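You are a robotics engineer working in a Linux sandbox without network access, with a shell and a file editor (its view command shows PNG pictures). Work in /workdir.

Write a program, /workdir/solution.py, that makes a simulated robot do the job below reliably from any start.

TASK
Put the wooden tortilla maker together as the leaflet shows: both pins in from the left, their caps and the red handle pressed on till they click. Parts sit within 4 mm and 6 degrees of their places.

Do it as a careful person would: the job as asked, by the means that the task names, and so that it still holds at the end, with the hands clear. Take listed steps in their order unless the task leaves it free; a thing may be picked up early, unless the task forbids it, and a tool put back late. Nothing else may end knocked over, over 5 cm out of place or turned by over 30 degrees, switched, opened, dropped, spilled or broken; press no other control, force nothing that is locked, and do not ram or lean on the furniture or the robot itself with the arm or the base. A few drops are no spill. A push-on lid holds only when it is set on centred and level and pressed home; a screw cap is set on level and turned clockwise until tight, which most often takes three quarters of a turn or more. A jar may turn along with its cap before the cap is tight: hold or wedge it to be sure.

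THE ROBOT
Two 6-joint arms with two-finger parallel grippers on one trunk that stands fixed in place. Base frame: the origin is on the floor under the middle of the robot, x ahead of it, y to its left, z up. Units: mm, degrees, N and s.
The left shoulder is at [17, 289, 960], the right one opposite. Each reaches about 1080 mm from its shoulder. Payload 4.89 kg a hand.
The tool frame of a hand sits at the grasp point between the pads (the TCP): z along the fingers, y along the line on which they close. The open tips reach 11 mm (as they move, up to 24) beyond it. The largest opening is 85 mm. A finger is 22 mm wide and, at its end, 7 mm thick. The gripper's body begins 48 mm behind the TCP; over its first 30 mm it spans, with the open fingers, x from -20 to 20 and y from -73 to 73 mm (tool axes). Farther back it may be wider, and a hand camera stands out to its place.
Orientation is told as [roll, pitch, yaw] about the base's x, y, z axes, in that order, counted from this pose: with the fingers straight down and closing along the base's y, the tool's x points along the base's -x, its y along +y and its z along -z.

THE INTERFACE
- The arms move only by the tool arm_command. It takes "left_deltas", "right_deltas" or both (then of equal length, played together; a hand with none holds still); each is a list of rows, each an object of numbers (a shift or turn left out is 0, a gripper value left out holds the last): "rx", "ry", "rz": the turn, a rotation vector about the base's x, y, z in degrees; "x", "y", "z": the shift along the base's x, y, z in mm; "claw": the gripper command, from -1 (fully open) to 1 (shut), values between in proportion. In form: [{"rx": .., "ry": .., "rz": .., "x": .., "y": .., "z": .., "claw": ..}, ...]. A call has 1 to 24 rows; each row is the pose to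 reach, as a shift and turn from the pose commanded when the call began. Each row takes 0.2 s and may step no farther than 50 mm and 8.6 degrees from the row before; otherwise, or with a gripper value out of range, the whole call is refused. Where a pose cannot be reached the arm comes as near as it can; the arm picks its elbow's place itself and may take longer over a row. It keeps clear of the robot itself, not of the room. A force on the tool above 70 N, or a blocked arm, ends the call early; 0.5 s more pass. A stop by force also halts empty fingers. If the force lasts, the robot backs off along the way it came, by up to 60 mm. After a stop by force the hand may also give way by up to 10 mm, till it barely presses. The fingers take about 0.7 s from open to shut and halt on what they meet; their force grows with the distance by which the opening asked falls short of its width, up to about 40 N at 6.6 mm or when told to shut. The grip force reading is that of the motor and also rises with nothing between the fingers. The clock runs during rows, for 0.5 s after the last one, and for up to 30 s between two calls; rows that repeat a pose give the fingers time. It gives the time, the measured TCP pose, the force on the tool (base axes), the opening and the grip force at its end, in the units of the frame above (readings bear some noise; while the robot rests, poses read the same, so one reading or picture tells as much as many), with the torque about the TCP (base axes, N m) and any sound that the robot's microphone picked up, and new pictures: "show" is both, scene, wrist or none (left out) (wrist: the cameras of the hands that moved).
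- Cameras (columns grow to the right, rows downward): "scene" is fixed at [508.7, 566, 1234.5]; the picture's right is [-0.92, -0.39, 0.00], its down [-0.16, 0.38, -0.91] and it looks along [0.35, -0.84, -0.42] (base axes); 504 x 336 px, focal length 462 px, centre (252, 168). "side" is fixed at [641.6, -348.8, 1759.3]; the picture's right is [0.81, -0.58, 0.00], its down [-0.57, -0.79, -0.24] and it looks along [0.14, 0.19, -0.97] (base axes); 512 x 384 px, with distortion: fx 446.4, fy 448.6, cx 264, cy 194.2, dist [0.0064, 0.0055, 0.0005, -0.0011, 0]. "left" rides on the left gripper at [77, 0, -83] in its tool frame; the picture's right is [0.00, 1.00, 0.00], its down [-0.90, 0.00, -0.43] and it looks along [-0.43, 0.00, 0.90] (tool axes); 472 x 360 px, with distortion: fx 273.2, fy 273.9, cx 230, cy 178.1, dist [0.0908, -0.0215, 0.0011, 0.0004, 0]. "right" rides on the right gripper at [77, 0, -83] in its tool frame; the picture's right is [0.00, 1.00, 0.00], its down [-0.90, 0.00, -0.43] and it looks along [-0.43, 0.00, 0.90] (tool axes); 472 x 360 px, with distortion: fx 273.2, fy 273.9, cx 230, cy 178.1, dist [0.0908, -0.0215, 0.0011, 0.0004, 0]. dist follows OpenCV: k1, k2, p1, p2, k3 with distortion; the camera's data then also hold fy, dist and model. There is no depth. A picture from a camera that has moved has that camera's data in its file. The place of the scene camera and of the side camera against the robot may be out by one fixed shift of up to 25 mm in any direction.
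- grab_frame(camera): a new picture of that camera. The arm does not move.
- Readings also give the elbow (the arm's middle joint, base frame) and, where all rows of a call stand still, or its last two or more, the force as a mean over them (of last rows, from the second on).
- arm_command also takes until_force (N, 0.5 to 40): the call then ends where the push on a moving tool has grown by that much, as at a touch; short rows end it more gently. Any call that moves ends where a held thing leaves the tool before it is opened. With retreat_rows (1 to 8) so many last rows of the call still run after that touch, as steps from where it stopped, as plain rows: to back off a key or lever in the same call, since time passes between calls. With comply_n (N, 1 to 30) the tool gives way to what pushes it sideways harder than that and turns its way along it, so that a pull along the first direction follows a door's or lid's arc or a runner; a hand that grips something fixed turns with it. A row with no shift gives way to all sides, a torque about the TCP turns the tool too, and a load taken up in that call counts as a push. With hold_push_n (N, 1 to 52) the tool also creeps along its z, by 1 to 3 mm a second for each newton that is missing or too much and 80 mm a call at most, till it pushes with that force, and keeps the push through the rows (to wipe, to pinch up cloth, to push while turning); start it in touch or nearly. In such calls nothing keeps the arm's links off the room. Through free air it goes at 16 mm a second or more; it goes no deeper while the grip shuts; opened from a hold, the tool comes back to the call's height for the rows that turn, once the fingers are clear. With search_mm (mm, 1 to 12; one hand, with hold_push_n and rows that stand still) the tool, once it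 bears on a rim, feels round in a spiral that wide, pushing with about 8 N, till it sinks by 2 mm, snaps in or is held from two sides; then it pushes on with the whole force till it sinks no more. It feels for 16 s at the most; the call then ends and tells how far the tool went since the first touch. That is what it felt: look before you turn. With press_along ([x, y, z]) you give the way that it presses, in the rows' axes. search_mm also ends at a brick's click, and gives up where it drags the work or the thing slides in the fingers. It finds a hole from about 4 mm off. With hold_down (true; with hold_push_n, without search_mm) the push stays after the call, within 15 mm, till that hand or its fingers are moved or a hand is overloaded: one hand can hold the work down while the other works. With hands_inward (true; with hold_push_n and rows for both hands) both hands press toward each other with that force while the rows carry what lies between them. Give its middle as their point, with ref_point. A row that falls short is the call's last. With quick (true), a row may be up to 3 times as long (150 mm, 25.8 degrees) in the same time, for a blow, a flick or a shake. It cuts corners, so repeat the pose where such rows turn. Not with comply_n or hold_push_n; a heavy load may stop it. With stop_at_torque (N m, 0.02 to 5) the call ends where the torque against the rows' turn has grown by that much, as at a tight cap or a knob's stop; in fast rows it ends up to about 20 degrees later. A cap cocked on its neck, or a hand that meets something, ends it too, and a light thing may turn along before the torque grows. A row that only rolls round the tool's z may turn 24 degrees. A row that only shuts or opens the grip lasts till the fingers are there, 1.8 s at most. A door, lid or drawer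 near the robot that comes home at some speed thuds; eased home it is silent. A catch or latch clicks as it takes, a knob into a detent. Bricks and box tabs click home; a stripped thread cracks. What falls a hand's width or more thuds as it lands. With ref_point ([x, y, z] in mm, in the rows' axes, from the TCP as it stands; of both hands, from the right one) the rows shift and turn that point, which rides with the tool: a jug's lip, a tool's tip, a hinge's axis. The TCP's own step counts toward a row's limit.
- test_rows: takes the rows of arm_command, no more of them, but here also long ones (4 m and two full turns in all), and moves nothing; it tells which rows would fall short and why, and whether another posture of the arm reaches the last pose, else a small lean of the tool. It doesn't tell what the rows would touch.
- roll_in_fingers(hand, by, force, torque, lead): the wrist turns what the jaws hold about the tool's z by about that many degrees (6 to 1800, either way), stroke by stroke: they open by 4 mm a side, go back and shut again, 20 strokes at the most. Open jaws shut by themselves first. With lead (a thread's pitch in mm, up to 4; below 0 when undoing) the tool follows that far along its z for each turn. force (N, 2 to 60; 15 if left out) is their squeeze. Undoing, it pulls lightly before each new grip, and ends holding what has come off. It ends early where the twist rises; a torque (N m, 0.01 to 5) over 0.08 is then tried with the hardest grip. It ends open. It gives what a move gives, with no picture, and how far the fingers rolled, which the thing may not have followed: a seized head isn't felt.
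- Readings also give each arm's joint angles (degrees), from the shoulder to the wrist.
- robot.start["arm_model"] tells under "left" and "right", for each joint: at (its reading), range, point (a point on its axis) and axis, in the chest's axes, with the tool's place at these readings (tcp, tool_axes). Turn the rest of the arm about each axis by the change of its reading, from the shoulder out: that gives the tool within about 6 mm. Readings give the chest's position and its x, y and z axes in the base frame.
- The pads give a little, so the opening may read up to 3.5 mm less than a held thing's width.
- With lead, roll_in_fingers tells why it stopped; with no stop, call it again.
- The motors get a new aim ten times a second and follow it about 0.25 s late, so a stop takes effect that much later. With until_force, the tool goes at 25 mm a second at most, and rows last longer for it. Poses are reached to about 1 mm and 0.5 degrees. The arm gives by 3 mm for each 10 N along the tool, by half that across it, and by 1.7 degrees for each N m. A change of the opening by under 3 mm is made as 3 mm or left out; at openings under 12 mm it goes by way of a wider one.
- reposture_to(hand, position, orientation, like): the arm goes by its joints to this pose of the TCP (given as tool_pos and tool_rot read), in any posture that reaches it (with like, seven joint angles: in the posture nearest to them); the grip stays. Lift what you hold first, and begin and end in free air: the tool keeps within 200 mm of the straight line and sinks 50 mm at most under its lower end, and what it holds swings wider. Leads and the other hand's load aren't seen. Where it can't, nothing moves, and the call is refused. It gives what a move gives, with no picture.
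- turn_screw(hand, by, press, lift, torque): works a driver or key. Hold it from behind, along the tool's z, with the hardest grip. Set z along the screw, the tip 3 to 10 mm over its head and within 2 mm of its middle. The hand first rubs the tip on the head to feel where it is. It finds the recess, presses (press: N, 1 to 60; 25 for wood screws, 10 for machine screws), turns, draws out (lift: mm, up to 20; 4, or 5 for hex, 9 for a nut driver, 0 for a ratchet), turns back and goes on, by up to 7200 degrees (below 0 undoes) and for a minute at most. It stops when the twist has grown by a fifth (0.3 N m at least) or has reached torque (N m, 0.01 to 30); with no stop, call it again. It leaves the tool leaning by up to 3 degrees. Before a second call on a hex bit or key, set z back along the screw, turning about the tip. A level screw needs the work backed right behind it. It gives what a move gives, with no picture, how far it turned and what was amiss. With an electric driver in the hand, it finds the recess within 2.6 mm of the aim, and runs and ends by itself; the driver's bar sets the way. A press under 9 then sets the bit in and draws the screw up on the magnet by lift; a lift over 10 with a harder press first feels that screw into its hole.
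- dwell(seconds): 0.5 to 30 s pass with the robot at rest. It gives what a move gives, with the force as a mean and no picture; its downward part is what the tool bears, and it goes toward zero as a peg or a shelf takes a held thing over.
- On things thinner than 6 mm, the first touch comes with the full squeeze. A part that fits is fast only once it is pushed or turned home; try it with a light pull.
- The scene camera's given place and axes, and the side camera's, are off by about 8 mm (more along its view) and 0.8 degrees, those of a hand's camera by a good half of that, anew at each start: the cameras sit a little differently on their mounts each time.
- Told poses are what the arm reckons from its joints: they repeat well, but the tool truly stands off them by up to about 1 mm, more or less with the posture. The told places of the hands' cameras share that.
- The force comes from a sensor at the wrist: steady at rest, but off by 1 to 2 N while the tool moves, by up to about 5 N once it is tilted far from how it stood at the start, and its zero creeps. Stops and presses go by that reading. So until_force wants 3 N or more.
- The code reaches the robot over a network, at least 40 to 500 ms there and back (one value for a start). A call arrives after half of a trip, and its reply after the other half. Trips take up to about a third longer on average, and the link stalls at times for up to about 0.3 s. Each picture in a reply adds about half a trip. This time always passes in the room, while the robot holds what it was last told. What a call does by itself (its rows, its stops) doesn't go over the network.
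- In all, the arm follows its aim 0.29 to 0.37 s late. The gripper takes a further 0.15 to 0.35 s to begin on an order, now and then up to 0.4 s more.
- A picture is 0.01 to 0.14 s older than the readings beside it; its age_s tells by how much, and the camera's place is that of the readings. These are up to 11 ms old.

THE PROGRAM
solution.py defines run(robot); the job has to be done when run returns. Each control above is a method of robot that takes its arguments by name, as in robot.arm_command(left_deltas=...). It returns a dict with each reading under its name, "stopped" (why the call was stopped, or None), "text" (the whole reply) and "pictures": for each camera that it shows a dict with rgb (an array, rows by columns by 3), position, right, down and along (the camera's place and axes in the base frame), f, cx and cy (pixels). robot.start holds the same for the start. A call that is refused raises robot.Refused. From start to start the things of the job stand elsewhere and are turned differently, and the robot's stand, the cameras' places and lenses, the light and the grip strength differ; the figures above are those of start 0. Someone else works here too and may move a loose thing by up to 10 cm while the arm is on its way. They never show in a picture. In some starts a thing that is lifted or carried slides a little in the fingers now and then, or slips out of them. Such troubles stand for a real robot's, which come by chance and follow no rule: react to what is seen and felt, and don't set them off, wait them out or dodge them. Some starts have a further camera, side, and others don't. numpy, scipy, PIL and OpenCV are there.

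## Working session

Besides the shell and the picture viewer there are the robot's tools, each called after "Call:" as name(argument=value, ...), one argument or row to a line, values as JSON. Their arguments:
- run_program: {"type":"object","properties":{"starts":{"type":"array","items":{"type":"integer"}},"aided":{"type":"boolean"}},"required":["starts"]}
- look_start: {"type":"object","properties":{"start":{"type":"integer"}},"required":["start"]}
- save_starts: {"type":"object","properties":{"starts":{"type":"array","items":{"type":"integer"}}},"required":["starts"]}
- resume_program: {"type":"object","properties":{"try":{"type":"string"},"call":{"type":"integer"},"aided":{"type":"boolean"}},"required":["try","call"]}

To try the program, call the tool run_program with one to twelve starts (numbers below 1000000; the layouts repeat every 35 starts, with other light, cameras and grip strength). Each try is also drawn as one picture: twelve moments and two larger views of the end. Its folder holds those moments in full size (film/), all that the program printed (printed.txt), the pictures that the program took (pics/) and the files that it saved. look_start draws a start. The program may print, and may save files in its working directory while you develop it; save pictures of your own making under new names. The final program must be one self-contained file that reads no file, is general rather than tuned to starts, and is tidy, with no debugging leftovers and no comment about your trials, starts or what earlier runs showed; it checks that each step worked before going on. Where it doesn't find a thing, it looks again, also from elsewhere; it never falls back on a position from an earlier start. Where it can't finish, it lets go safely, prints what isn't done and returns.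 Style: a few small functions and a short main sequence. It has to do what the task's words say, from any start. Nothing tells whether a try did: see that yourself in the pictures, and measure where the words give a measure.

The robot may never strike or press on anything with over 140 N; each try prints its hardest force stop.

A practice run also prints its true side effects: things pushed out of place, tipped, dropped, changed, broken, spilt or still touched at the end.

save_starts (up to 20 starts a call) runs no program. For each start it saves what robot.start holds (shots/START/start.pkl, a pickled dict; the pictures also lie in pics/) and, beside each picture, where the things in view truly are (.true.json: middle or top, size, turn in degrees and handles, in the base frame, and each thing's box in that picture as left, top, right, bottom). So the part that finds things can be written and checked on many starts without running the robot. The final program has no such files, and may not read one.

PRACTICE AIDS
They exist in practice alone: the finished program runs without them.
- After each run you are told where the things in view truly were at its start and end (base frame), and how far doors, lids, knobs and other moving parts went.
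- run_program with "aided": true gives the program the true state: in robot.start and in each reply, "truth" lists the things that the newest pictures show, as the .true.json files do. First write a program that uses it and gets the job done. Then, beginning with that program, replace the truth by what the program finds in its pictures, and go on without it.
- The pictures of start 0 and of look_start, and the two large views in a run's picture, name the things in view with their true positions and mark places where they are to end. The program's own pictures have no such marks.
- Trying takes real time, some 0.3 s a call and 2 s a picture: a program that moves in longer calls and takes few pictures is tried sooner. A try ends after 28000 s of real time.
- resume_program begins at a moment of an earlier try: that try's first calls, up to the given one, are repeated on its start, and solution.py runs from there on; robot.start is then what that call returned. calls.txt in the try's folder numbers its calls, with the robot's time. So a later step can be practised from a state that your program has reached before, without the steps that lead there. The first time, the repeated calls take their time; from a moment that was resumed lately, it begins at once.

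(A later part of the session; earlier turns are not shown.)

```bash
cd /workdir; cat src/80_steps.py
```

```text
# ---------------------------------------------------------------- handling

HELD = np.array([1.0, 0.2, 0.6, 0.4, 0.8, 0.4])
SLID = np.array([8.0, 0.3, 6.0, 0.6, 10.0, 0.6])
PLAY = np.array([1.0, 3.0, 0, 0, 0, 2.0])
ASTRAY = np.array([4.0, 4.0, 4.0, 4.0, 4.0, 4.0])


def apart(part, A, B):
    return norm(apply(A, part.shape.corners) - apply(B, part.shape.corners)).max()


def locate_base(job, views):
    """Makes sure that the bottom board is still about where it was, and refines its pose."""
    base, bodies = job.scene.base, job.scene.bodies
    was = base.T  #DBG
    align(views, base, FLAT * [6, 6, 0, 0, 0, 3], bodies)
    fit(views, {base: FLAT}, bodies)
    log("  base", delta(was, base.T), np.array([match([v], base, bodies) for v in views]))  #DBG
    if match(views, base, bodies) < 0.33:
        snap(job, views, "lost")  #DBG
        raise Trouble("the bottom board is no longer where it was")


def locate(job, views, part, usual, unusual):
    """Refines the pose of a held or mounted part, which may be farther off than usual; returns how well it matches."""
    base, bodies, before, found = job.scene.base, job.scene.bodies, part.T, []

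    def refine(spread, doubt):
        fit(views, {part: spread, base: FLAT}, bodies)
        found.append((match(views, part, bodies) - doubt, part.T))
        part.T = before

    refine(usual, 0)
    align(views, part, unusual, bodies)
    refine(unusual, 0.08)
    for view in views[1:] if part.kind in PIN_LENGTH else ():
        fit([view], {part: unusual * [0, 0, 1, 0, 1, 0]}, bodies, (8, 8, 3))
        align(views, part, unusual * [1, 0, 0.25, 0, 0, 0], bodies)
        refine(unusual, 0.05)
    quality, part.T = max(found, key=lambda f: f[0])
    log("  locate", part.kind, *[f"{q:.2f} " + (delta(pose(z=16), T @ inverse(before) @ pose(z=16)) if part.hand else delta(before, T)) for q, T in found])  #DBG
    snap(job, views, part.kind.replace(" ", ""))  #DBG
    return quality


def close_on(part, arm, T, grip, opening):
    """Brings the open fingers around a part and shuts them; returns the part's pose in the hand."""
    arm.open_to(opening)
    if not (arm.move(T @ pose(z=-28), step=20) and arm.move(T, step=4, until_force=6)):
        raise Trouble(f"the fingers met something at the {part.name}")
    arm.open_to(0)
    log("gripped", arm.width, arm.force, arm.readings[arm.side + "_grip_force"], delta(T, arm.T))  #DBG
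    if not -4 < arm.width - grip.width < 2.5:
        raise Trouble(f"the fingers missed the {part.name}")
    return shifted(inverse(grip.T), (inverse(arm.T) @ T)[:3, 3] * [1, 0, 1])


def grasp(job, part, plan):
    """Checks from just above that the part is still in its place, and grips it; returns its pose in the hand."""
    arm, before, part.last_grip = plan.arm, part.world(), plan.grip
    log("plan", part.kind, plan.arm.side, delta(pose(), plan.grip.T @ DOWN), plan.opening, *[turn_between(pose(), T).round() for T in (plan.taken, plan.put)])  #DBG
    job.rest(job.other(arm))
    job.travel(arm, arm.within_reach(before @ plan.taken @ plan.grip.T @ pose(0.25 * part.shape.radius * (not part.on), 0, -HOVER)))
    if arm.width < 60:
        arm.open_to(85)
    views = job.look(arm)
    if part.on:
        locate_base(job, views)
    quality = locate(job, views, part, PLAY, ASTRAY) if part.on else settle_around(views, part, job.scene.bodies, 5)
    log("hover", part.kind, round(quality, 2), delta(before, part.world()))  #DBG
    snap(job, views, "hover")  #DBG
    if quality < 0.22 or apart(part, before, part.world()) > 10:
        raise Trouble(f"the {part.name} is no longer where it was")
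    return close_on(part, arm, part.world() @ plan.taken @ plan.grip.T, plan.grip, plan.opening)


def take(job, part, plan):
    held = grasp(job, part, plan)
    if not part.on:
        part.came_from = *part.T[:2, 3], heading(part.T)
    part.T, part.hand, part.on = held, plan.arm.side, None


def let_go(job, arm, on=None):
    """Opens the hand and draws it back; what it held now lies on the table or is mounted."""
    part = job.load(arm)
    if part:
        T = arm.T @ part.T
        part.hand, part.on, part.T = None, on, inverse(on.T) @ T if on else lying(part.kind, *T[:2, 3], heading(T))
    arm.open_to(min(85, arm.width + 10))
    arm.move(arm.within_reach(arm.aimed @ pose(z=-50)), step=12)


def lead(job, arm, stops, force, step=2.0):
    """Leads the hand's load slowly through poses; returns how far it ends from the last."""
    tools = [arm.aimed] + [T @ inverse(job.load(arm).T) for T in stops]
    arm.follow([T for A, B in zip(tools, tools[1:]) for T in arm.line(A, B, step, 1.5) + [B]], until_force=force)
    log("lead", delta(stops[-1], arm.T @ job.load(arm).T), arm.force, arm.width)  #DBG
    if "left the tool" in str(job.readings["stopped"]) or arm.width < 3:
        raise Trouble(f"the {job.load(arm).kind} has slipped out of the fingers")
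    return norm(arm.T[:3, 3] - tools[-1][:3, 3])


def put_down(job, arm, spot):
    job.travel(arm, shifted(spot, 30 * UP) @ inverse(job.load(arm).T))
    lead(job, arm, [shifted(spot, -2 * UP)], 4, 3)
    let_go(job, arm)


def present_grip(job, arm):
    return Grip(inverse(job.load(arm).T), arm.width, 0)


def free_hands(job):
    """Lays what a hand holds back where it came from, or on some other free spot."""
    for arm in filter(job.load, job.arms):
        part, yaws = job.load(arm), np.array([0, 45, -45, 90, -90, 135, -135, 180])
        home = [T for T in [lying(part.kind, *part.came_from)] if job.scene.has_room(part, T, 4)]
        for spot in itertools.chain(home, free_spots(job.scene, part, arm.T[:3, 3], heading(arm.T @ part.T) + yaws)):
            put = way_to_put(job.scene, arm, part, [shifted(spot, rise * UP) for rise in (30, 14)], present_grip(job, arm))
            if put is not None:
                put_down(job, arm, spot @ put)
                break
        else:
            raise Trouble(f"there is no room to lay the {part.name} down")


def hand_over(job, part):
    """Passes a tipped lever or block from hand to hand, which gives it a quarter turn."""
    plan, meeting, upright, grip = plan_handover(job.scene, job.arms, part)
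    giver, taker = plan.arm, job.other(plan.arm)
    take(job, part, plan)
    job.travel(giver, meeting @ inverse(part.T))
    job.travel(taker, meeting @ upright @ grip.T @ pose(z=-HOVER))
    taker.open_to(60)
    if locate(job, job.look(taker, giver), part, HELD, SLID) < 0.3:
        raise Trouble(f"the {part.name} has slipped in the fingers")
    part.becomes(part.name, close_on(part, taker, giver.T @ part.T @ upright @ grip.T, grip, 54))
    part.hand = taker.side
    let_go(job, giver)
    job.rest(giver)


def turn_upright(job, part):
    free_hands(job)
    if part.name == "cap":
        plan, upright = plan_tipping(job.scene, job.arms, part)
        take(job, part, plan)
        part.becomes(part.name, part.T @ upright)
    else:
        hand_over(job, part)
    free_hands(job)


def drag(job, part, plan, path):
    arm, held = plan.arm, grasp(job, part, plan)
    tools = [arm.aimed] + [T @ inverse(held) for T in path]
    arrived = arm.follow([T for A, B in zip(tools, tools[1:]) for T in arm.line(A, B, 40, 8)], until_force=30)
    log("dragged", delta(path[-1], arm.T @ held), arm.force, arm.width)  #DBG
    T = arm.T @ held
    part.T = lying(part.kind, *T[:2, 3], heading(T))
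    let_go(job, arm)
    quality = settle_around(job.look(arm), part, job.scene.bodies, 15)
    log("slid", round(quality, 2), delta(T, part.T))  #DBG
    if not arrived or quality < 0.4:
        raise Trouble(f"the {part.name} did not slide all the way")


def slide(job, part, goals):
    """Slides a part over the table, stretch by stretch, to the first of the goals that it can get to; tells whether there is one."""
    limit = min(MOUNTED.get(other.name, np.inf) for other in job.scene.parts if not other.home)
    options = at_hand(job.scene, holds(part, job.arms, limit), part)
    for plan, path in filter(None, (plan_drag(job.scene, options, part, goal) for goal in goals)) if options else ():
        log("drag", delta(pose(), path[-1]), part.kind)  #DBG
        for stretch in np.array_split(path, 1 + len(path) // 20):
            drag(job, part, plan, stretch)
        return True
    return False


def make_way(job, part, planner):
    """Slides a part, or else the bottom board, so that the planner finds a way, at best toward both hands; tells whether it can."""
    for thing in [part] * (not part.on) + [job.scene.base]:
        goals = [shifted(thing.T, np.r_[shift, 0]) for radius in (30, 55, 80, 110) for shift in ring(0, 0, radius, 12)]
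        goals.sort(key=lambda T: norm(apply(T, thing.shape.middle)[:2] - SHARED) + (thing is not part) * norm((T - thing.T)[:3, 3]))
        if slide(job, thing, (T for T in goals if would_help(job.scene, thing, T, planner))):
            return True
    return False


def pick_up(job, part, host, stops, arms):
    """Takes a part for its way onto a host, or does what must come before that. A weak grip is the last resort."""
    for limit in (WEAK, NO_LIFT):
        planner = functools.partial(plan_fetch, job.scene, job.arms, arms, part, host, stops, limit)
        plan, spot = planner() or (None, None)
        if plan:
            take(job, part, plan)
        if spot is not None:
            put_down(job, plan.arm, spot @ plan.put)
        if plan or make_way(job, part, planner):
            return
    raise Trouble(f"there is no way to take the {part.name} to its place")


def fetch(job, part, host, stops, arms):
    """Brings a part over its stops on a host, in two grips if need be; returns the arm and the stops as the part will pass them."""
    if part.kind != part.name:
        turn_upright(job, part)
    for _ in range(6):
        way = way_onto(host, stops)
        for arm in filter(job.load, arms):
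            put = way_to_put(job.scene, arm, part, way, present_grip(job, arm), 0)
            if put is not None:
                job.travel(arm, way[0] @ put @ inverse(part.T))
                return arm, [T @ put for T in stops]
        free_hands(job)
        pick_up(job, part, host, stops, arms)
    raise Trouble(f"the {part.name} does not get nearer to its place")


def aim(job, arm, host, stops, *sights):
    """Brings the hand's load to the first of its stops on a host, while the other hand's camera looks on.

    A thin pin is easily mistaken for a line behind it: if it seems to have slid, it is looked at from a second place."""
    part, base, other, goal = job.load(arm), job.scene.base, job.other(arm), stops[0]
    avoid = [host.world() @ T @ inverse(part.T) for T in stops]

    def witness():
        return any(job.watch(other, apply(host.world(), sight), 0, 70, 30, 110, avoid) for sight in sights)

    eyes = [arm, other] if witness() else [arm]
    for _ in range(5):
        views, held = job.look(*eyes), part.T
        locate_base(job, views)
        if host is not base:
            locate(job, views, host, PLAY, 2 * PLAY)
        quality = locate(job, views, part, HELD, SLID)
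        if part.kind in PIN_LENGTH and apart(part, held, part.T) > 3 and witness():
            part.T = held
            quality = locate(job, views + job.look(other), part, HELD, SLID)
        if quality < 0.2 and (other in eyes or part.kind != "long pin"):
            raise Trouble(f"the {part.name} has slipped in the fingers")
        miss = apart(part, arm.T @ part.T, host.world() @ goal)
        log("aim", delta(host.world() @ goal, arm.T @ part.T))  #DBG
        if lead(job, arm, [host.world() @ goal], 5, 5) > 4:
            raise Trouble(f"the {part.name} met something")
        if miss < 3:
            return eyes
    raise Trouble(f"the {part.name} does not come to rest")


def enter(job, arm, host, stops, force):
    """Leads the hand's load through its stops on a host; where it catches, it is tried again a little to each side."""
    stops = [host.world() @ T for T in stops]
    way = unit(stops[-1][:3, 3] - stops[-2][:3, 3])
    u = stops[-1][:3, 1]
    v = np.cross(way, u)
    for offset in (0 * u, u, -u, v, -v):
        way_in = [shifted(T, 1.8 * offset) for T in stops]
        if lead(job, arm, way_in, force) < 3.5:
            return
        lead(job, arm, way_in[-2:-1], force)
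    raise Trouble(f"the {job.load(arm).kind} does not go into its place")


def check_seat(job, part, seat, eyes):
    """Looks whether a part that was just let go of sits at its seat on the bottom board."""
    views = job.look(*eyes)
    locate_base(job, views)
    part.T = seat
    quality = locate(job, views, part, PLAY, ASTRAY)
    log("CHECK", part.kind, round(quality, 2), delta(seat, part.T))  #DBG
    if quality < 0.25:
        part.T, part.on = None, None
    part.home = part.on and apart(part, seat, part.T) < 8 and (abs(part.T - seat)[:3, 3] < (2.6, 5, 3.5)).all()
    if not part.home:
        raise Trouble(f"the {part.name} does not sit right")


def bring_within_reach(job, part):
    """Slides the bottom board to where both hands can work on a pin or the handle."""
    scene, base = job.scene, job.scene.base
    places = list(itertools.product(range(int(scene.edge) + 180, 960, 20), range(-320, 40, 20), (0, -15, 15)))
    for _ in range(4):
        if suits(scene, job.arms, part, 15):
            return
        free_hands(job)
        goals = (lying(base.kind, *place) for place in sorted(places, key=lambda p: norm(p[:2] - base.T[:2, 3]) + 4 * abs(p[2])))
        if not slide(job, base, (T for T in goals if would_help(scene, base, T, lambda: suits(scene, job.arms, part, 45)))):
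            break
    raise Trouble("there is no room to work on the bottom board")


def stand_by(job, arm, contact, width, travel=25):
    """Puts the fingers just before a contact on the bottom board; returns where on the hand that contact will be."""
    other, contacts = job.other(arm), [job.scene.base.T @ contact @ pose(x) for x in (-6, travel)]
    for tool in ways_to_push(job.scene, arm, contacts, width, 0):
        if all(hands_apart(arm, T @ tool, width, other, other.T, other.width, 12) for T in contacts):
            job.travel(arm, contacts[0] @ tool @ pose(z=-45))
            arm.open_to(width)
            if not arm.move(contacts[0] @ tool, step=5, until_force=6):
                raise Trouble(f"the {arm.side} hand met something")
            return inverse(tool)
    raise Trouble(f"the {arm.side} hand cannot get at the work")


def hold_against(job, arm, contact, width):
    """Lays the fingers against the work, so that it cannot slide away from the other hand."""
    finger = stand_by(job, arm, contact, width)
    if arm.move(shifted(arm.aimed, 14 * (arm.T @ finger)[:3, 0]), step=1.5, until_force=3):
        raise Trouble(f"the {arm.side} hand found nothing to hold against")
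    log("touch", delta(job.scene.base.T @ contact, arm.T @ finger))  #DBG
    return finger


def step_back(arm, finger):
    arm.move(shifted(arm.aimed, -5 * (arm.T @ finger)[:3, 0]), step=3)
    log("  back", arm.side, delta(arm.aimed, arm.T), arm.force)  #DBG
    arm.move(arm.within_reach(arm.aimed @ pose(z=-50)), step=12)


def close_in(job, push):
    """Moves the right hand by a shift and the left one against it."""
    shares = np.r_[np.linspace(0, 1, 2 + int(norm(push) / 2))[1:], 1, 1]
    right, left = ([dict(zip("xyz", map(float, sign * share * push))) for share in shares] for sign in (1, -1))
    job.right.command(right, left_deltas=left)
    job.right.aimed, job.left.aimed = shifted(job.right.aimed, push), shifted(job.left.aimed, -push)


def press_till_click(job, part, left_finger, right_finger):
    """Both hands press toward each other, ever harder, till a part clicks home."""
    way, idle, total = (job.right.T @ right_finger)[:3, 0], job.right.force, 0
    while not job.heard_click() and total < 36 and (idle - job.right.force) @ way < 54:
        close_in(job, 2.5 * way)
        total += 2.5
    log("  press", total, job.right.force, job.left.force, job.heard_click())  #DBG
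    close_in(job, -total * way)
    step_back(job.left, left_finger)
    step_back(job.right, right_finger)
    part.home = job.heard_click()
    if not part.home:
        raise Trouble(f"the {part.name} does not click")


def look_at_ends(job, part):
    arm, views = min(job.arms, key=lambda a: norm(a.base - part.T[:3, 3])), []
    job.rest(job.other(arm))
    for turn in (0, 180):
        if any(job.watch(arm, part.T[:3, 3], heading(part.T) + turn, spread, 20, 55) for spread in (30, 60)):
            views += job.look(arm)
    quality = settle_any_way(views, part, job.scene.bodies, (0, 180)) if views else 0
    snap(job, views, "mouth")  #DBG
    if quality < 0.35:
        raise Trouble(f"the {part.name} is no longer where it was")


def find_mouth(job, part):
    """Looks into both ends of a cap or the handle to tell which one is open; a cap that stands on end is laid down first."""
    for _ in range(3):
        look_at_ends(job, part)
        if part.kind == part.name:
            return
        turn_upright(job, part)
    raise Trouble("the cap does not stay on its side")


def seek_base(job, arm):
    """Looks for the bottom board around where it was; returns by how much it has moved."""
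    base, before, views = job.scene.base, job.scene.base.T, []
    sights = [before[:3, 3] + (0, np.copysign(aside, arm.base[1]), 100) for aside in (0, 70, 140)]
    for turn in (-35, 35):
        if any(job.watch(arm, sight, np.degrees(arm.bearing(before @ DOWN)) + turn, 30, 20, 120) for sight in sights):
            views += job.look(arm)
    if not views or find(base, views, TopView(views, before[:2, 3] - 300, before[:2, 3] + 300), job.scene.bodies) < FOUND:
        base.T = before
    log("seek", delta(before, base.T))  #DBG
    snap(job, views, "seek")  #DBG
    return apart(base, before, base.T)


def hands_off(job):
    """Notes what has slipped out of the fingers, and draws empty hands back from the work."""
    job.left.command([{"x": 0.0}] * 4)
    for arm in job.arms:
        part = job.load(arm)
        if part and arm.width < 3:
            part.hand, part.T = None, None
        if not job.load(arm) and not hand_fits(job.scene, arm.T, arm.width, 15):
            let_go(job, arm)


def recover(job):
    """After trouble: takes the hands off the work and finds out where things are now."""
    for part in job.scene.parts:
        part.shunned, part.last_grip = part.last_grip if job.tries > 1 else None, None
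    hands_off(job)
    for arm in filter(job.load, job.arms):
        moved = seek_base(job, job.other(arm))
        job.rest(job.other(arm))
        if moved > 6:
            return
    free_hands(job)
    job.survey()


# ---------------------------------------------------------------- the steps of the leaflet

def corner_first(corner, rim_height, start, to_stop):
    """The way down into a tight slot: one corner dips in and finds its side, the other follows, and the part slides to the slot's stop."""
    tipped = pose(*corner, roll=-190 / corner[1]) @ inverse(pose(*corner))
    above, below = rim_height + 4, rim_height - 3
    return [pose(start, 0, above + 2), pose(0, 3, above) @ tipped, pose(0, 3, below) @ tipped, pose(0, -2, below) @ tipped,
            pose(0, -2.3, below), pose(0, -1.5, below - 3), pose(-to_stop, 0, below - 6), pose(-to_stop, 0, 1), pose(0.4 * to_stop, 0, -0.5)]


WAYS_DOWN = {"top board": corner_first((0, -30, 0), 24.9, -12, -2.2), "lever": corner_first((0, -12, -11.6), 27.6, 0, 2.5)}


def lay_in(job, part):
    seat, base = SEATS[part.name], job.scene.base
    arm, stops = fetch(job, part, base, [seat @ T for T in WAYS_DOWN[part.name]], job.arms)
    eyes = aim(job, arm, base, stops, seat[:3, 3] + 15 * UP)
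    if lead(job, arm, [base.T @ T for T in stops], 15) > 6:
        raise Trouble(f"the {part.name} does not go into its place")
    let_go(job, arm, base)
    check_seat(job, part, seat, eyes)


def set_block(job, block, top):
    seat, base = SEATS["block"], job.scene.base
    arm, stops = fetch(job, block, top, [shifted(seat, 22 * UP), seat], job.arms)
    eyes = aim(job, arm, top, stops, seat[:3, 3] + 15 * UP)
    goal, pushes = top.world() @ stops[-1], [{"search_mm": 4}, {}]
    lead(job, arm, [goal], 6)
    while (arm.T @ block.T - goal)[2, 3] > 4:
        if not pushes:
            raise Trouble("the block does not go onto its dowels")
        arm.command([{"x": 0.0}] * 4, hold_push_n=10, press_along=[0, 0, -1], **pushes.pop())
        arm.trim(1)
        log("search", len(pushes), delta(goal, arm.T @ block.T), arm.force)  #DBG
    let_go(job, arm, base)
    check_seat(job, block, top.T @ stops[-1], eyes)


def insert_pin(job, pin):
    seat, length, left, right, base = SEATS[pin.kind], PIN_LENGTH[pin.kind], job.left, job.right, job.scene.base
    bring_within_reach(job, pin)
    if not pin.on:
        _, stops = fetch(job, pin, base, [seat @ pose(-length - 20), seat @ pose(42 - length)], [left])
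        aim(job, left, base, stops, *(apply(seat, (x, 0, 0)) for x in (40 - length / 2, 0, 40)))
    backing = hold_against(job, right, far_side_of(seat), 14)
    if not pin.on:
        enter(job, left, base, stops, np.clip(0.55 * job.readings["left_grip_force"], 13, 20))
        let_go(job, left, base)
    out = -(inverse(seat) @ pin.T)[0, 3]
    finger = stand_by(job, left, shifted(seat @ pose(-out - HEAD - 4), -UP), 0, out + 10)
    way = (base.T @ seat)[:3, 0]
    for force in (10, 20, 30):
        left.move(shifted(left.aimed, (out + 14) * way), step=3, until_force=force)
        out = (right.T @ backing - left.T @ finger)[:3, 3] @ way - 2 * seat[1, 3] - HEAD
        log("out", round(out, 1), left.force, right.force)  #DBG
        pin.T = seat @ pose(-max(out, 0))
        if out < 2:
            break
    step_back(left, finger)
    step_back(right, backing)
    pin.home = abs(out) < 3
    if not pin.home:
        raise Trouble(f"the {pin.kind} does not go all the way in")


def cap_pin(job, pin):
    seat, left, right, base = far_side_of(SEATS[pin.kind]) @ pose(-9), job.left, job.right, job.scene.base
    bring_within_reach(job, pin)
    caps = [part for part in job.scene.parts if part.name == "cap" and not part.home]
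    cap = job.load(right) or min(caps, key=lambda part: norm((part.world() - base.T @ seat)[:3, 3]))
    if not cap.on:
        if not cap.hand:
            find_mouth(job, cap)
        _, stops = fetch(job, cap, base, [seat @ pose(-18), seat], [right])
        aim(job, right, base, stops, seat[:3, 3])
    backing = hold_against(job, left, pin.T @ pose(-HEAD), 0)
    if not cap.on:
        job.sounds.clear()
        enter(job, right, base, stops, 15)
        let_go(job, right, base)
    finger = hold_against(job, right, seat @ pose(-9.5), 0)
    press_till_click(job, cap, backing, finger)


def fit_handle(job, handle, lever):
    seat, left, right, base = SEATS["handle"], job.left, job.right, job.scene.base
    bring_within_reach(job, handle)
    if not handle.on:
        if not handle.hand:
            find_mouth(job, handle)
        _, stops = fetch(job, handle, lever, [seat @ pose(-33), seat], [right])
        aim(job, right, lever, stops, (-200, 0, 0))
        job.sounds.clear()
        enter(job, right, lever, stops, 8)
        let_go(job, right, base)
    job.rest(left)
    backing = hold_against(job, right, BEHIND_BAR, ASTRIDE)
    finger = hold_against(job, left, lever.T @ HANDLE_END, 0)
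    press_till_click(job, handle, finger, backing)
```

```bash
cd /workdir; cat src/70_job.py src/30_arm.py src/95_debug.py; cat src/20_parts.py
```

```text
# ---------------------------------------------------------------- the robot at work

REST = {"left": pose(540, 330, 1050) @ DOWN, "right": pose(540, -540, 1050) @ DOWN}
SURVEY = {
    "right": [(790, -150, 1000, 0, 30), (640, -330, 1030, -12, 0), (860, -330, 990, 5, -30), (860, -520, 990, 0, 25), (640, -560, 1030, -12, -20)],
    "left": [(620, -110, 1030, -12, -25), (790, 10, 1000, -5, -40), (660, 100, 1030, -8, 20)],
}


class Job:
    """Both arms, their cameras and the scene."""

    def __init__(self, robot):
        self.robot, self.readings, self.sounds, self.scene = robot, dict(robot.start), set(), Scene()
        self.left, self.right = self.arms = [Arm(robot, side, self.readings, self.sounds) for side in ("left", "right")]
        self.mounts = {arm.side: np.zeros(6) for arm in self.arms}
        self.survey_shifts, self.tries = itertools.cycle([(0, 0, 0), (-40, 50, -40), (-20, -50, -60)]), 0

    def other(self, arm):
        return self.right if arm is self.left else self.left

    def load(self, arm):
        return next((part for part in self.scene.parts if part.hand == arm.side), None)

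    def heard_click(self):
        return any(word in sound for sound in self.sounds for word in ("snap", "click"))

    def look(self, *arms):
        reply = arms[0].command([{"x": 0.0}] * 2, show="wrist", **{arm.side + "_deltas": [{"x": 0.0}] * 2 for arm in arms[1:]})
        tools, widths = {arm.side: arm.T for arm in self.arms}, {arm.side: max(arm.width, 0) for arm in self.arms}
        views = [View(reply["pictures"][arm.side], arm.side, self.mounts[arm.side], tools, widths) for arm in arms]
        for arm in arms:
            arm.trim(0.4)
        return views

    def is_free(self, arm, T, margin):
        """Whether the hand and its load would be clear of everything at a pose."""
        other, load = self.other(arm), self.load(arm)
        if load and (height_of(load.shape, T @ load.T) < margin or self.scene.gap(load.shape, T @ load.T) < margin):
            return False
        if arm.wall_gap(T) < margin - 12:
            return False
        return hand_fits(self.scene, T, arm.width, margin) and hands_apart(arm, T, arm.width, other, other.T, other.width, margin / 2)

    def routes(self, arm, goal):
        """Ways to a pose: straight, then over ever higher arches, which also swing away from the other arm."""
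        start, away = arm.aimed, unit((arm.base - self.other(arm).base) * [0, 1, 0])
        if not self.load(arm):
            yield arm.line(start, goal, 30, 8)
        for swing, rise in itertools.product((0, 120), (0, 25, 60, 110, 160)):
            level = min(max(start[2, 3], goal[2, 3]) + rise, TABLE + 320)
            over = [shifted(T, (level - T[2, 3]) * UP) for T in (start, goal)]
            corners = [start, over[0], *(shifted(T, swing * away) for T in over if swing), over[1], goal]
            path = [T for A, B in zip(corners, corners[1:]) for T in arm.line(A, B, 30, 8)]
            yield [arm.within_reach(T) for T in path[:-1]] + [goal]

    def free_route(self, arm, goal):
        for margin, path in ((margin, path) for margin in (12, 2) for path in self.routes(arm, goal)):
            steps = [T for A, B in zip([arm.T] + path, path) for T in arm.line(A, B, 12, 4)]
            near_end = [min(norm(T[:3, 3] - end[:3, 3]) for end in (arm.T, goal)) for T in steps]
            if all(self.is_free(arm, T, margin * min(1, d / 48) - 1) for T, d in zip(steps, near_end) if d > 1):
                return path
        return None

    def travel(self, arm, goal):
        """Takes the hand to a pose; out of a tight place it first rises gently."""
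        arm.trim(0)
        path = self.free_route(arm, goal)
        if not path and arm.T[2, 3] < TABLE + 130 and not self.is_free(arm, arm.T, 1):
            arm.move(arm.within_reach(shifted(arm.aimed, 40 * UP)), step=4, until_force=15)
            path = self.free_route(arm, goal)
        if not path:
            raise Trouble(f"the {arm.side} arm has no free way")
        if not arm.follow(path):
            raise Trouble(f"the {arm.side} arm was stopped on its way")

    def rest(self, *arms):
        for arm in arms:
            if norm(arm.T[:3, 3] - REST[arm.side][:3, 3]) > 20:
                self.travel(arm, REST[arm.side])

    def overview(self, shift=(0, 0, 0)):
        """Pictures of the whole table."""
        views = []
        for arm in (self.right, self.left):
            self.rest(self.other(arm))
            for x, y, z, pitch, yaw in SURVEY[arm.side]:
                self.travel(arm, shifted(pose(x, y, z, 0, pitch, yaw) @ DOWN, shift))
                if arm.width < 80:
                    arm.open_to(85)
                views += self.look(arm)
        return views

    def survey(self):
        """Finds all the parts; what is missed is looked for again from other places."""
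        for shift in itertools.islice(self.survey_shifts, 3):
            views = self.overview(shift)
            found = (self.scene.fixtures or self.scene.map_room(views)) and self.scene.find_all(views)
            snap(self, views, "survey")  #DBG
            if found:
                self.right.wall = self.scene.wall
                return
        raise Trouble("not all parts are to be seen")

    def vantage(self, arm, point, yaw, spread, tilt, least, avoid=()):
        """A new pose from which the hand's camera sees a point, looking about along the yaw and at about that tilt."""
        other, liked = self.other(arm), spread * (0, 0.7, -0.7)[self.tries % 3]
        options = itertools.product(np.linspace(-spread, spread, 9), (40, 30, 20, 10), (0, 35, 70, 120, 180), (0, 50, -50, 90, -90))
        for turn, lean, back, aside in sorted(options, key=lambda o: abs(o[0] - liked) + 1.5 * abs(o[1] - tilt) + o[2] / 2 + abs(o[3]) / 4):
            T = pose(*point, 0, -lean, yaw + turn) @ DOWN @ pose(0, aside, -least - back)
            eye = apply(T, CAMERA)
            if arm.slack(T) < 3 or norm(eye - apply(arm.T, CAMERA)) < 80:
                continue
            if not all(hands_apart(arm, T, 85, other, U, other.width + 10, 20) for U in (other.T, *avoid)):
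                continue
            screens = [(hand(round(other.width)), other.T)] + [(b.shape, b.world()) for b in self.scene.bodies if not b.hand]
            target = point + 22 * unit(eye - point)
            if hand_fits(self.scene, T, 85, 20) and not any(s.hides(apply(inverse(U), [target]), apply(inverse(U), eye))[0] for s, U in screens):
                log("vantage", arm.side, turn, lean, back, aside)  #DBG
                return T
        return None

    def watch(self, arm, *args, **options):
        """Takes the hand to a vantage, with the fingers out of the picture's middle; tells whether there is one."""
        T = self.vantage(arm, *args, **options)
        if T is not None:
            self.travel(arm, T)
            if arm.width < 80:
                arm.open_to(85)
        return T is not None


# ---------------------------------------------------------------- the arms

DOWN = np.diag([-1.0, 1.0, -1.0, 1.0])
UP = np.array([0.0, 0.0, 1.0])
CAMERA = (77.0, 0.0, -83.0)


def fingertip(width):
    """How far the fingers reach beyond the TCP at an opening."""
    return np.sqrt(57 ** 2 - (width / 2 - 6.3) ** 2) - 33


def leaning(T):
    """Splits a tool pose's turn into its lean from straight down (a rotation vector) and its yaw."""
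    z = T[:3, 2]
    lean = unit(np.cross(-UP, z)) * np.degrees(np.arccos(np.clip(-z[2], -1, 1)))
    return lean, heading(twist(np.r_[0, 0, 0, -lean]) @ T @ DOWN)


def shifted(T, by):
    return pose(*by) @ T


class Arm:
    """Kinematics and commands of one arm."""

    def __init__(self, robot, side, readings, sounds):
        self.robot, self.side, self.readings, self.sounds = robot, side, readings, sounds
        model = robot.start["arm_model"][side]
        points, axes = np.array(model["point"]), np.array(model["axis"])
        self.base = points[0] + robot.start["chest position"]
        self.offset = (points[6] - points[0]) @ axes[1]
        self.links = norm(np.cross(points[3] - points[1], axes[1])), norm(np.cross(points[4] - points[3], axes[1]))
        self.wrist = norm(np.cross(points[6] - points[5], axes[6]))
        self.tool = norm(np.cross(model["tcp"] - points[5], axes[5]))
        self.aimed, self.wall = self.T, -np.inf

    @property
    def T(self):
        return pose(*self.readings[self.side + "_tool_pos"], *self.readings[self.side + "_tool_rot"]) @ DOWN

    @property
    def width(self):
        return self.readings[self.side + "_gripper_width"]

    @property
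    def force(self):
        return np.array(self.readings.get(self.side + "_mean force", self.readings[self.side + "_force"]))

    def bearing(self, T):
        """The direction in which the arm's plane points, in radians."""
        d = T[:3, 3] - self.tool * T[:3, 2] - self.base
        return np.arctan2(d[1], d[0]) - np.arcsin(np.clip(self.offset / np.hypot(d[0], d[1]), -1, 1))

    def wrist_points(self, T):
        bearing = self.bearing(T)
        across = np.array([-np.sin(bearing), np.cos(bearing), 0])
        last = T[:3, 3] - self.tool * T[:3, 2]
        middle = last - self.wrist * unit(np.cross(T[:3, 2], across))
        return last, middle, middle - self.offset * across

    def wall_gap(self, T):
        return min(point[1] for point in self.wrist_points(T)) - self.wall - 60

    def slack(self, T):
        """How many mm the arm has to spare at this pose, in its reach and to the wall; negative where it cannot take the pose."""
        last, middle, first = self.wrist_points(T)
        forward = unit(last - middle)
        if forward @ T[:3, 0] > np.cos(np.radians(12)) or abs(unit(middle - first) @ T[:3, 2]) > 0.92 or forward[2] > 0.95:
            return -1.0
        return min(sum(self.links) - 12 - norm(first - self.base), self.wall_gap(T))

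    def within_reach(self, T):
        T = shifted(T, (0, -1.5 * min(self.wall_gap(T) - 1, 0), 0))
        return shifted(T, 1.2 * min(self.slack(T) - 1, 0) * unit((T[:3, 3] - self.base) * [1, 1, 0]))

    def bones(self, T):
        """Points along the arm's middle line, from the shoulder to the gripper's body."""
        last, middle, first = self.wrist_points(T)
        span = first - self.base
        rise = np.sqrt(max(np.mean(self.links) ** 2 - span @ span / 4, 0))
        elbow = self.base + span / 2 + rise * unit(np.cross(span, np.cross(UP, span)))
        joints = [elbow, (elbow + first) / 2, first, middle, last, last + 120 * T[:3, 2]]
        return np.concatenate([np.linspace(a, b, 5) for a, b in zip(joints, joints[1:])])

    def line(self, A, B, step, turn):
        """Poses from A to B on which the last joint does not pass its end."""
        ends = []
        for T in (A, B):
            lean, yaw = leaning(T)
            bearing = np.degrees(self.bearing(T))
            ends.append(np.r_[T[:3, 3], lean, bearing + wrap(yaw - bearing)])
        change = ends[1] - ends[0]
        count = int(max(norm(change[:3]) / step, (norm(change[3:6]) + abs(change[6])) / turn)) + 1
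        stops = ends[0] + np.outer(np.arange(1, count + 1) / count, change)
        return [twist(v[:6]) @ pose(yaw=v[6]) @ DOWN for v in stops]

    def command(self, rows, **options):
        reply = self.robot.arm_command(**{self.side + "_deltas": rows}, **options)
        self.readings.clear()
        self.readings.update(reply)
        self.sounds.add(str(reply.get("heard")))
        note(self, rows, options, reply)  #DBG
        return reply

    def trim(self, share):
        """Draws the reckoning of the commanded pose toward the measured one; all the way if a stop has put it far off."""
        by = np.r_[self.T[:3, 3] - self.aimed[:3, 3], turn_between(self.aimed, self.T)]
        by *= share if norm(by) < 2.5 else 1
        self.aimed = pose(*self.aimed[:3, 3]) @ twist(by) @ shifted(self.aimed, -self.aimed[:3, 3])

    def follow(self, poses, **options):
        """Runs through the poses; tells whether it got to the last one."""
        keys = "x", "y", "z", "rx", "ry", "rz"
        for batch in (poses[i:i + 24] for i in range(0, len(poses), 24)):
            rows = [dict(zip(keys, map(float, np.r_[T[:3, 3] - self.aimed[:3, 3], turn_between(self.aimed, T)]))) for T in batch]
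            if self.command(rows, **options)["stopped"] or norm(self.T[:3, 3] - batch[-1][:3, 3]) > 5 + 0.35 * norm(self.force):
                self.trim(1)
                return False
            self.aimed = batch[-1]
        return True

    def move(self, T, step=40, turn=8, **options):
        return self.follow(self.line(self.aimed, T, step, turn), **options)

    def open_to(self, width):
        self.command([{"claw": float(np.clip(1 - width / 42.5, -1, 1))}])


import pickle, time, os  #DBG
np.set_printoptions(precision=2, suppress=True, linewidth=200)  #DBG
STATE = {"n": 0, "job": None}  #DBG
def log(*a):  #DBG
    print(f"[{STATE['job'].readings['time_s']:.0f}]", *a, file=open("log.txt", "a"))  #DBG
    if a[0] == "TROUBLE": print(f"[{STATE['job'].readings['time_s']:.0f}]", *a[1:])  #DBG
def vlog(*a): pass  #DBG
def truth_error(p): return "" if p.T is None else (p.T[:2, 3].round(), round(heading(p.T)))  #DBG
def delta(A, B): M = inverse(A) @ B; return "(" + " ".join(f"{v:.1f}" for v in M[:3, 3]) + " | " + " ".join(f"{v:.1f}" for v in turn_between(np.eye(4), M)) + ")"  #DBG
def sounds(job): return [l for l in job.readings["text"].split("\n") if not l.startswith(("left_", "right_", "time_s", "chest", "left joints", "right joints", "truth", "stops so far"))]  #DBG
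def keep_views(job, views): pass  #DBG
def part_state(job): return [(p.kind, p.T, p.hand, (p.on is not None) + bool(p.home)) for p in job.scene.parts]  #DBG
def snap(job, views, label):  #DBG
    STATE["n"] += 1  #DBG
    pickle.dump(([(v.picture, v.side, v.mount, v.tools, {a.side: max(a.width, 0) for a in job.arms}, v.error) for v in views], part_state(job), job.readings.get("truth")), open(f"s{STATE['n']:03d}_{label}.pkl", "wb"))  #DBG
def checkpoint(job, label):  #DBG
    log("CHECKPOINT", label, STATE.get("calls"))  #DBG
    pickle.dump((part_state(job), job.mounts, [(b.kind, b.T, [vars(p) for p in b.shape.prisms]) for b in job.scene.fixtures], job.robot.start.get("arm_model")), open(f"cp_{label}.pkl", "wb"))  #DBG
def restore(robot, path, calls=0):  #DBG
    STATE["calls"] = calls  #DBG
    parts, mounts, fixtures, model = pickle.load(open(path, "rb"))  #DBG
    robot.start["arm_model"] = model  #DBG
    job = STATE["job"] = Job(robot); job.mounts = mounts  #DBG
    for p, (k, T, h, on) in zip(job.scene.parts, parts): p.T, p.hand, p.on, p.home = T, h, job.scene.base if on else None, on == 2  #DBG
    for k, T, ps in fixtures:  #DBG
        prisms = [Prism.__new__(Prism) for _ in ps]  #DBG
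        for p, v in zip(prisms, ps): vars(p).update(v)  #DBG
        job.scene.fixtures.append(Body(k, T, shape=Shape(prisms, spacing=15)))  #DBG
    job.scene.edge = job.scene.fixtures[0].T[0, 3]  #DBG
    job.scene.wall = job.right.wall = next((b.T[1, 3] for b in job.scene.fixtures if b.kind == "wall"), -772.5)  #DBG
    for p, (k, T, h, on) in zip(job.scene.parts, parts): p.becomes(k, p.T); p.came_from = (0, 0, 0)  #DBG
    if "cp_t" in path: recover(job)  #DBG
    return job  #DBG
def note(arm, rows, options, reply):  #DBG
    STATE["calls"] = STATE.get("calls", 0) + 1  #DBG
    extra = sounds(STATE["job"])  #DBG
    if extra or reply["stopped"]: log("  !", arm.side, [e.replace("the force on the tool changed by as much as was asked; the commanded pose now lies on the row's line, as far along as the tool got", "UF") for e in extra])  #DBG


# ---------------------------------------------------------------- the kit
# Boards, block and lever: x runs from the hinge to the fork, y to the left, z up.
# Pins, caps and handle: x is the way in which they are pushed on.

TABLE = 740.0
HINGE_X, HINGE_Z, BOARD_Y = -100.0, 37.0, 80.0
FORK_X, FORK_Z, FORK_Y = 94.0, 79.2, 32.0
PIN_LENGTH = {"long pin": 172.0, "short pin": 76.0}
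HEAD = 14.0

# Where the parts belong: the block on the top board, the handle on the lever, the others on the bottom board.
SEATS = {
    "top board": pose(HINGE_X, 0, 25), "block": pose(80, 0, 19), "lever": pose(FORK_X, 0, FORK_Z), "handle": pose(-217),
    "long pin": pose(HINGE_X, BOARD_Y, HINGE_Z, yaw=-90), "short pin": pose(FORK_X, FORK_Y, FORK_Z, yaw=-90),
}
HANDLE_END = SEATS["handle"] @ pose(-34)
BEHIND_BAR = SEATS["top board"] @ pose(133, 0, 28, yaw=180)


def far_side_of(seat):
    """Where a pin comes out, facing back along it."""
    return seat @ pose(2 * seat[1, 3], yaw=180)


def bottom_board():
    prisms = [box(-112.3, 112.3, -79.2, 79.2, 4, 25), box(78, 110, -12.8, 12.8, 25, 67.2), box(107, 110, -12.8, 12.8, 67.2, 76.5)]
    rims = []
    for s in (1, -1):
        for x, z, radius, inner, outer in ((HINGE_X, HINGE_Z, 13, 31.3, 79.8), (FORK_X, FORK_Z, 16, 12.8, 31.8)):
            prisms.append(arch(s * inner, s * outer, x, z, radius, 25))
            rims += [rim(1, s * outer, s, x, z, 4.4), rim(1, s * inner, -s, x, z, 4.4)]
    return Shape(prisms, rims)


def top_board():
    prisms = [box(14.5, 176, -79, 79, 0, 19), Prism(1, -30, 30, ring(0, 12, 11.9)), box(6, 14.5, -30, 30, 0, 19), box(117, 133, -60, 60, 19, 34.5)]
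    prisms += [Prism(2, 19, 33.7, ring(80, y, 4.1, 12)) for y in (30, -30)]
    return Shape(prisms, [rim(1, s * 30, s, 0, 12, 4.4) for s in (1, -1)])


def lever(eye_axis):
    prisms = [box(-185.3, -7.4, -11.3, 11.3, -11.6, 11.6), Prism(eye_axis, -11.6, 11.6, ring(0, 0, 11.6)), Prism(0, -211, -185.3, ring(0, 0, 6.9))]
    return Shape(prisms, [rim(eye_axis, s * 11.6, s, 0, 0, 4.3) for s in (1, -1)])


def octagon(radius):
    return ring(0, 0, radius / np.cos(np.pi / 8), 8, 22.5)


def pin(length):
    prisms = [Prism(0, 0, length - 2, ring(0, 0, 4, 16)), Prism(0, 1.5 - HEAD, 0, octagon(9)), Prism(0, -HEAD, 1.5 - HEAD, octagon(7.5))]
    return Shape(prisms, spacing=2.5, outline_only=True)


def socket(half_length, radius, bore):
    return Shape([Prism(0, -half_length, half_length, octagon(radius))], [rim(0, half_length + 1, 1, 0, 0, bore)], spacing=radius / 5)


SHAPES = {
    "bottom board": bottom_board(), "top board": top_board(), "lever": lever(1),
    "block": Shape([box(-13.8, 13.8, -45.9, 45.9, 0, 23)], [rim(2, 23, 1, 0, y, 4.6) for y in (30, -30)], spacing=3),
    "long pin": pin(PIN_LENGTH["long pin"]), "short pin": pin(PIN_LENGTH["short pin"]),
    "cap": socket(7.4, 9, 4.1), "handle": socket(29.9, 14, 7),
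    "tipped lever": lever(2), "tipped cap": Shape([Prism(2, -7.4, 7.4, octagon(9))], spacing=1.8),
    "tipped block": Shape([box(-11.5, 11.5, -45.9, 45.9, 0, 27.6)], [rim(0, s * 11.5, s, y, 13.8, 4.6) for y in (30, -30) for s in (1, -1)], spacing=3),
}

# A part that has fallen may lie a quarter turn off. These are the poses that the upright part then has in the tipped one.
UPRIGHT = {
    "lever": [pose(roll=turn) for turn in (90, -90)], "cap": [pose(pitch=turn) for turn in (90, -90)],
    "block": [pose(z=13.8, pitch=turn) @ pose(z=-11.5) for turn in (90, -90)],
}
```

```bash
cd /workdir; cut -c1-220 runs/036_start91/log.txt | head -80
```

```text
[0] CHECKPOINT 0 None
[40] found bottom board 0.57 (array([ 837., -208.]), -2)
[40] found top board 0.54 (array([821., -26.]), 0)
[40] found lever 0.69 (array([ 913., -361.]), -8)
[40]   ways lever:0.95/0.77 tipped lever:0.80/0.71
[40] found handle 0.7 (array([ 733., -425.]), 84)
[40] found block 0.78 (array([749., -45.]), 34)
[40]   ways block:1.32/0.85 tipped block:0.46/0.36
[40] found cap 0.63 (array([ 648., -342.]), -81)
[40]   ways cap:0.70/0.66 tipped cap:0.52/0.52
[40] found cap 0.59 (array([ 779., -433.]), -75)
[40]   ways cap:0.87/0.65 tipped cap:0.50/0.50
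[40] found long pin 0.61 (array([679., -99.]), -87)
[40] found short pin 0.5 (array([ 927., -432.]), -106)
[40] CHECKPOINT 1 18
[40] plan top board right (80.1 0.0 39.0 | 0.0 -10.0 0.0) 85 [0. 0. 0.] [0. 0. 0.]
[72] hover top board 0.71 (-0.9 0.2 0.0 | 0.0 0.0 -0.2)
[80] gripped 67.9 [-0.76  1.08  1.95] 27.7 (-0.1 0.4 -0.4 | 0.2 -0.0 -0.1)
[84] vantage left -35.0 40 0 90
[89]   base (-0.3 -0.0 0.0 | 0.0 0.0 0.1) [0.6  0.64]
[89]   locate top board 0.31 (0.8 -0.0 0.1 | 0.0 0.2 0.0) 0.55 (0.6 -0.1 0.6 | -0.3 4.2 -0.0)
[89] aim (-1.6 0.1 45.4 | 0.4 4.3 -0.0)
[92] lead (0.1 0.1 -0.0 | 0.2 -0.1 -0.1) [-0.9  1.2 -3.3] 67.9
[94]   base (0.3 -0.0 0.0 | 0.0 0.0 -0.0) [0.58 0.7 ]
[94]   locate top board 0.73 (-0.3 -0.0 -0.1 | -0.0 0.6 0.0) 0.65 (-0.2 -0.1 -0.1 | -0.0 0.7 0.0)
[94] aim (0.3 -0.1 0.6 | 0.2 0.6 -0.1)
[95] lead (0.2 0.6 -0.4 | -0.1 0.1 -0.0) [ 0.   1.1 -3.4] 67.9
[106] lead (1.4 -0.4 0.2 | -0.1 -0.3 0.3) [ 2.3  0.4 -2.2] 67.9
[111]   base (0.5 0.3 0.0 | 0.0 0.0 -0.0) [0.52 0.65]
[111]   locate top board 0.72 (-0.5 0.7 0.0 | 0.0 0.0 0.1) 0.64 (-0.5 0.7 -0.1 | -0.1 0.0 0.1)
[111] CHECK top board 0.72 (-0.5 0.7 0.0 | 0.0 0.0 0.1)
[111] CHECKPOINT 2 36
[111] plan long pin left (105.0 0.0 19.5 | 0.0 0.0 0.0) 16 [0. 0. 0.] [0. 0. 0.]
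[120] hover long pin 0.73 (-11.4 -0.8 -0.3 | 0.0 0.0 -0.2)
[120] TROUBLE the long pin is no longer where it was 39
[120] CHECKPOINT t39 39
[166] found bottom board 0.55 (array([ 838., -208.]), -2)
[166] found lever 0.62 (array([ 913., -361.]), -8)
[166]   ways lever:0.89/0.75 tipped lever:0.82/0.69
[166] found handle 0.74 (array([ 732., -425.]), 85)
[166] found block 0.82 (array([748., -46.]), 35)
[166]   ways block:1.32/0.87 tipped block:0.41/0.33
[166] found cap 0.61 (array([ 778., -432.]), 109)
[166]   ways cap:0.87/0.66 tipped cap:0.46/0.46
[166] found cap 0.53 (array([ 648., -342.]), 98)
[166]   ways cap:0.73/0.56 tipped cap:0.36/0.36
[166] found long pin 0.58 (array([680., -98.]), -89)
[166] found short pin 0.48 (array([ 926., -432.]), -106)
[166] plan long pin left (105.0 0.0 19.5 | 0.0 0.0 0.0) 16 [0. 0. 0.] [0. 0. 0.]
[186] hover long pin 0.8 (-0.9 -1.9 -0.0 | -0.0 -0.0 0.8)
[194] gripped 8.1 [ 0.05 -0.3   0.62] 28.0 (0.3 -0.2 -0.4 | 0.1 -0.1 0.2)
[197] vantage right 52.5 40 70 -50
[202]   base (0.0 -0.2 0.0 | 0.0 0.0 0.0) [0.3  0.74]
[202]   locate long pin 0.78 (-0.2 0.0 -0.0 | -0.0 0.7 0.1) 0.69 (-1.2 -0.1 -0.2 | 0.1 0.4 0.2) 0.78 (-0.1 -0.0 -0.2 | 0.0 1.3 0.0)
[202] aim (0.6 -0.1 43.1 | -0.0 1.5 0.0)
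[206] lead (0.9 -0.0 -0.3 | -0.1 -0.3 0.0) [ 0.2  0.3 -0.7] 8.1
[207]   base (0.3 -0.7 0.0 | 0.0 0.0 -0.0) [0.16 0.73]
[207]   locate long pin 0.17 (0.0 0.0 -0.1 | -0.0 -0.2 -0.1) 0.64 (-8.9 0.0 -13.8 | 0.0 -2.5 -0.0) 0.75 (0.2 -0.0 -12.5 | -0.0 -3.7 -0.0)
[207] vantage right 70.0 40 70 -90
[211]   locate long pin 0.28 (0.2 0.0 -0.1 | -0.0 -0.4 -0.1) 0.37 (-9.3 0.1 -10.2 | 0.1 -7.0 -0.1) 0.63 (0.8 0.0 -12.4 | 0.0 -3.6 -0.1) 0.25 (-0.6 -0.0 -2.1 | 0.0 0.5 0.0)
[211] aim (0.3 -0.2 5.6 | -0.1 -3.9 0.1)
[213]   ! left ['stopped in row 4 (left hand): UF']
[213] lead (-0.2 0.3 2.2 | 0.3 -0.4 0.1) [0.  0.2 1.2] 8.1
[215]   base (0.5 -0.6 0.0 | 0.0 0.0 -0.1) [0.   0.76]
[215]   locate long pin 0.25 (-0.1 0.0 0.0 | 0.0 0.0 -0.1) 0.31 (1.4 0.1 1.6 | 0.3 -8.4 -0.3) 0.39 (-1.2 -0.0 5.0 | -0.0 -1.4 0.1)
[215] vantage right 52.5 40 70 -50
[218]   locate long pin 0.38 (0.1 0.1 -0.6 | 0.1 -0.6 -0.2) 0.56 (4.6 0.1 -2.0 | 0.2 -0.7 0.2) 0.38 (-6.5 0.1 -0.4 | 0.0 -2.2 -0.0) 0.60 (6.4 0.0 -3.0 | 0.0 1.1 0.0)
[218] aim (-6.9 0.5 7.5 | 0.3 0.7 0.1)
[220]   ! left ['stopped in row 3 (left hand): UF']
[220] lead (-5.2 0.4 7.3 | 0.3 0.6 0.1) [-0.2 -1.1  0. ] 8.1
[220] TROUBLE the long pin met something 77
[220] CHECKPOINT t77 77
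[222] vantage right -15.0 20 0 -90
[228] vantage right -22.5 20 0 0
[232] seek (-0.2 0.2 0.0 | 0.0 0.0 -0.0)
[238] TROUBLE there is no room to lay the long pin down 83
[238] CHECKPOINT t83 83
[247] vantage right 7.5 20 0 -50
[252] vantage right 0.0 20 0 0
[256] seek (0.3 -0.0 0.0 | 0.0 0.0 -0.0)
```

```bash
cd /workdir; ls runs/036_start91/ | tr '\n' ' '; cat sn.py; cat tr.py | head -40; cat runs/036_start91/printed.txt | cut -c1-300 | tail
```

```text
calls.txt cp_0.pkl cp_1.pkl cp_2.pkl cp_t101.pkl cp_t107.pkl cp_t113.pkl cp_t39.pkl cp_t77.pkl cp_t83.pkl cp_t89.pkl cp_t95.pkl film film.png log.txt pics printed.txt s001_survey.pkl s002_hover.pkl s003_topboard.pkl s004_topboard.pkl s005_topboard.pkl s006_hover.pkl s007_survey.pkl s008_hover.pkl s009_longpin.pkl s010_longpin.pkl s011_longpin.pkl s012_longpin.pkl s013_longpin.pkl s014_seek.pkl s015_seek.pkl s016_seek.pkl s017_seek.pkl s018_seek.pkl s019_seek.pkl solution.py # sn.py scale cols files... : overlays of snapshots -> tmp/a.png   (scale<0: no overlay)
exec(open('/workdir/dev.py').read())
sc=float(sys.argv[1]);ims=[]
for f in sys.argv[3:]:
    V,P,_=load_snap(f)
    ims+=[overlay(v,P if sc>0 else [],abs(sc)) for v in V]
tile(ims,int(sys.argv[2]))
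# tr.py snaps... : estimate vs truth
exec(open('/workdir/dev.py').read())
for f in sys.argv[1:]:
    V,P,tr=load_snap(f);out=[]
    for b in P:
        if not (b.hand or b is P[0] or (b.on and b.kind.replace(' ','') in f)): continue
        T=b.world(V[0].tools);c=apply(T,b.shape.bounds.corners.mean(0))
        ts=[t for t in tr or [] if NAMES.get(t['name'])==b.kind]
        if ts:
            t=min(ts,key=lambda t:norm(c-t['centre']));out.append(f"{b.kind}{'*' if b.hand else ''} true {t['centre']} yaw {t['yaw']} tilt {t['tilt']} err {(c-t['centre']).round(1)} h {heading(T):.1f}")
    print(f.split('/')[-1][:-4],' | '.join(out))
[120] the long pin is no longer where it was 39
[220] the long pin met something 77
[238] there is no room to lay the long pin down 83
[261] there is no room to lay the long pin down 89
[286] there is no room to lay the long pin down 95
[310] there is no room to lay the long pin down 101
[332] there is no room to lay the long pin down 107
[357] there is no room to lay the long pin down 113
Stopped because there is no room to lay the long pin down. Not done: the long pin, the long pin's cap, the block, bringing the fork within reach, the lever, the short pin, the short pin's cap, the handle.
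While standing clear, there is no room to lay the long pin down.
```

```bash
cd /workdir; python tr.py runs/036_start91/s009* runs/036_start91/s01[0-4]*; python sn.py 1.4 2 runs/036_start91/s009* runs/036_start91/s010* runs/036_start91/s012*
```

```text
s009_longpin bottom board true [838.0, -208.0, 788.0] yaw -92.0 tilt 0 err [-0.4 -0.   1.6] h -1.7 | long pin* true [744.0, -14.0, 817.0] yaw 69.0 tilt 90 err [-0.2  2.4  1.1] h -91.7
s010_longpin bottom board true [838.0, -208.0, 788.0] yaw -92.0 tilt 0 err [-0.3 -0.3  1.6] h -1.8 | long pin* true [744.0, -14.0, 776.0] yaw -90.0 tilt 89 err [-0.   2.3 11.9] h -91.7
s011_longpin bottom board true [838.0, -208.0, 788.0] yaw -92.0 tilt 0 err [-0.3  0.1  1.6] h -1.8 | long pin* true [744.0, -14.0, 776.0] yaw -90.0 tilt 89 err [-0.   2.9 11.9] h -91.7
s012_longpin bottom board true [838.0, -208.0, 788.0] yaw -92.0 tilt 0 err [ 0.2 -0.4  1.6] h -1.9 | long pin* true [745.0, -13.0, 768.0] yaw 77.0 tilt 91 err [-0.4  1.5  6.1] h -91.7
s013_longpin bottom board true [838.0, -208.0, 788.0] yaw -92.0 tilt 0 err [-0.5 -0.4  1.6] h -1.8 | long pin* true [745.0, -13.0, 768.0] yaw 78.0 tilt 91 err [-0.3  8.4 15.5] h -91.7
s014_seek bottom board true [838.0, -208.0, 788.0] yaw -92.0 tilt 0 err [-0.7 -0.3  1.6] h -1.8 | long pin* true [745.0, -15.0, 768.0] yaw 75.0 tilt 91 err [-0.4  8.7 15.5] h -91.7
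```

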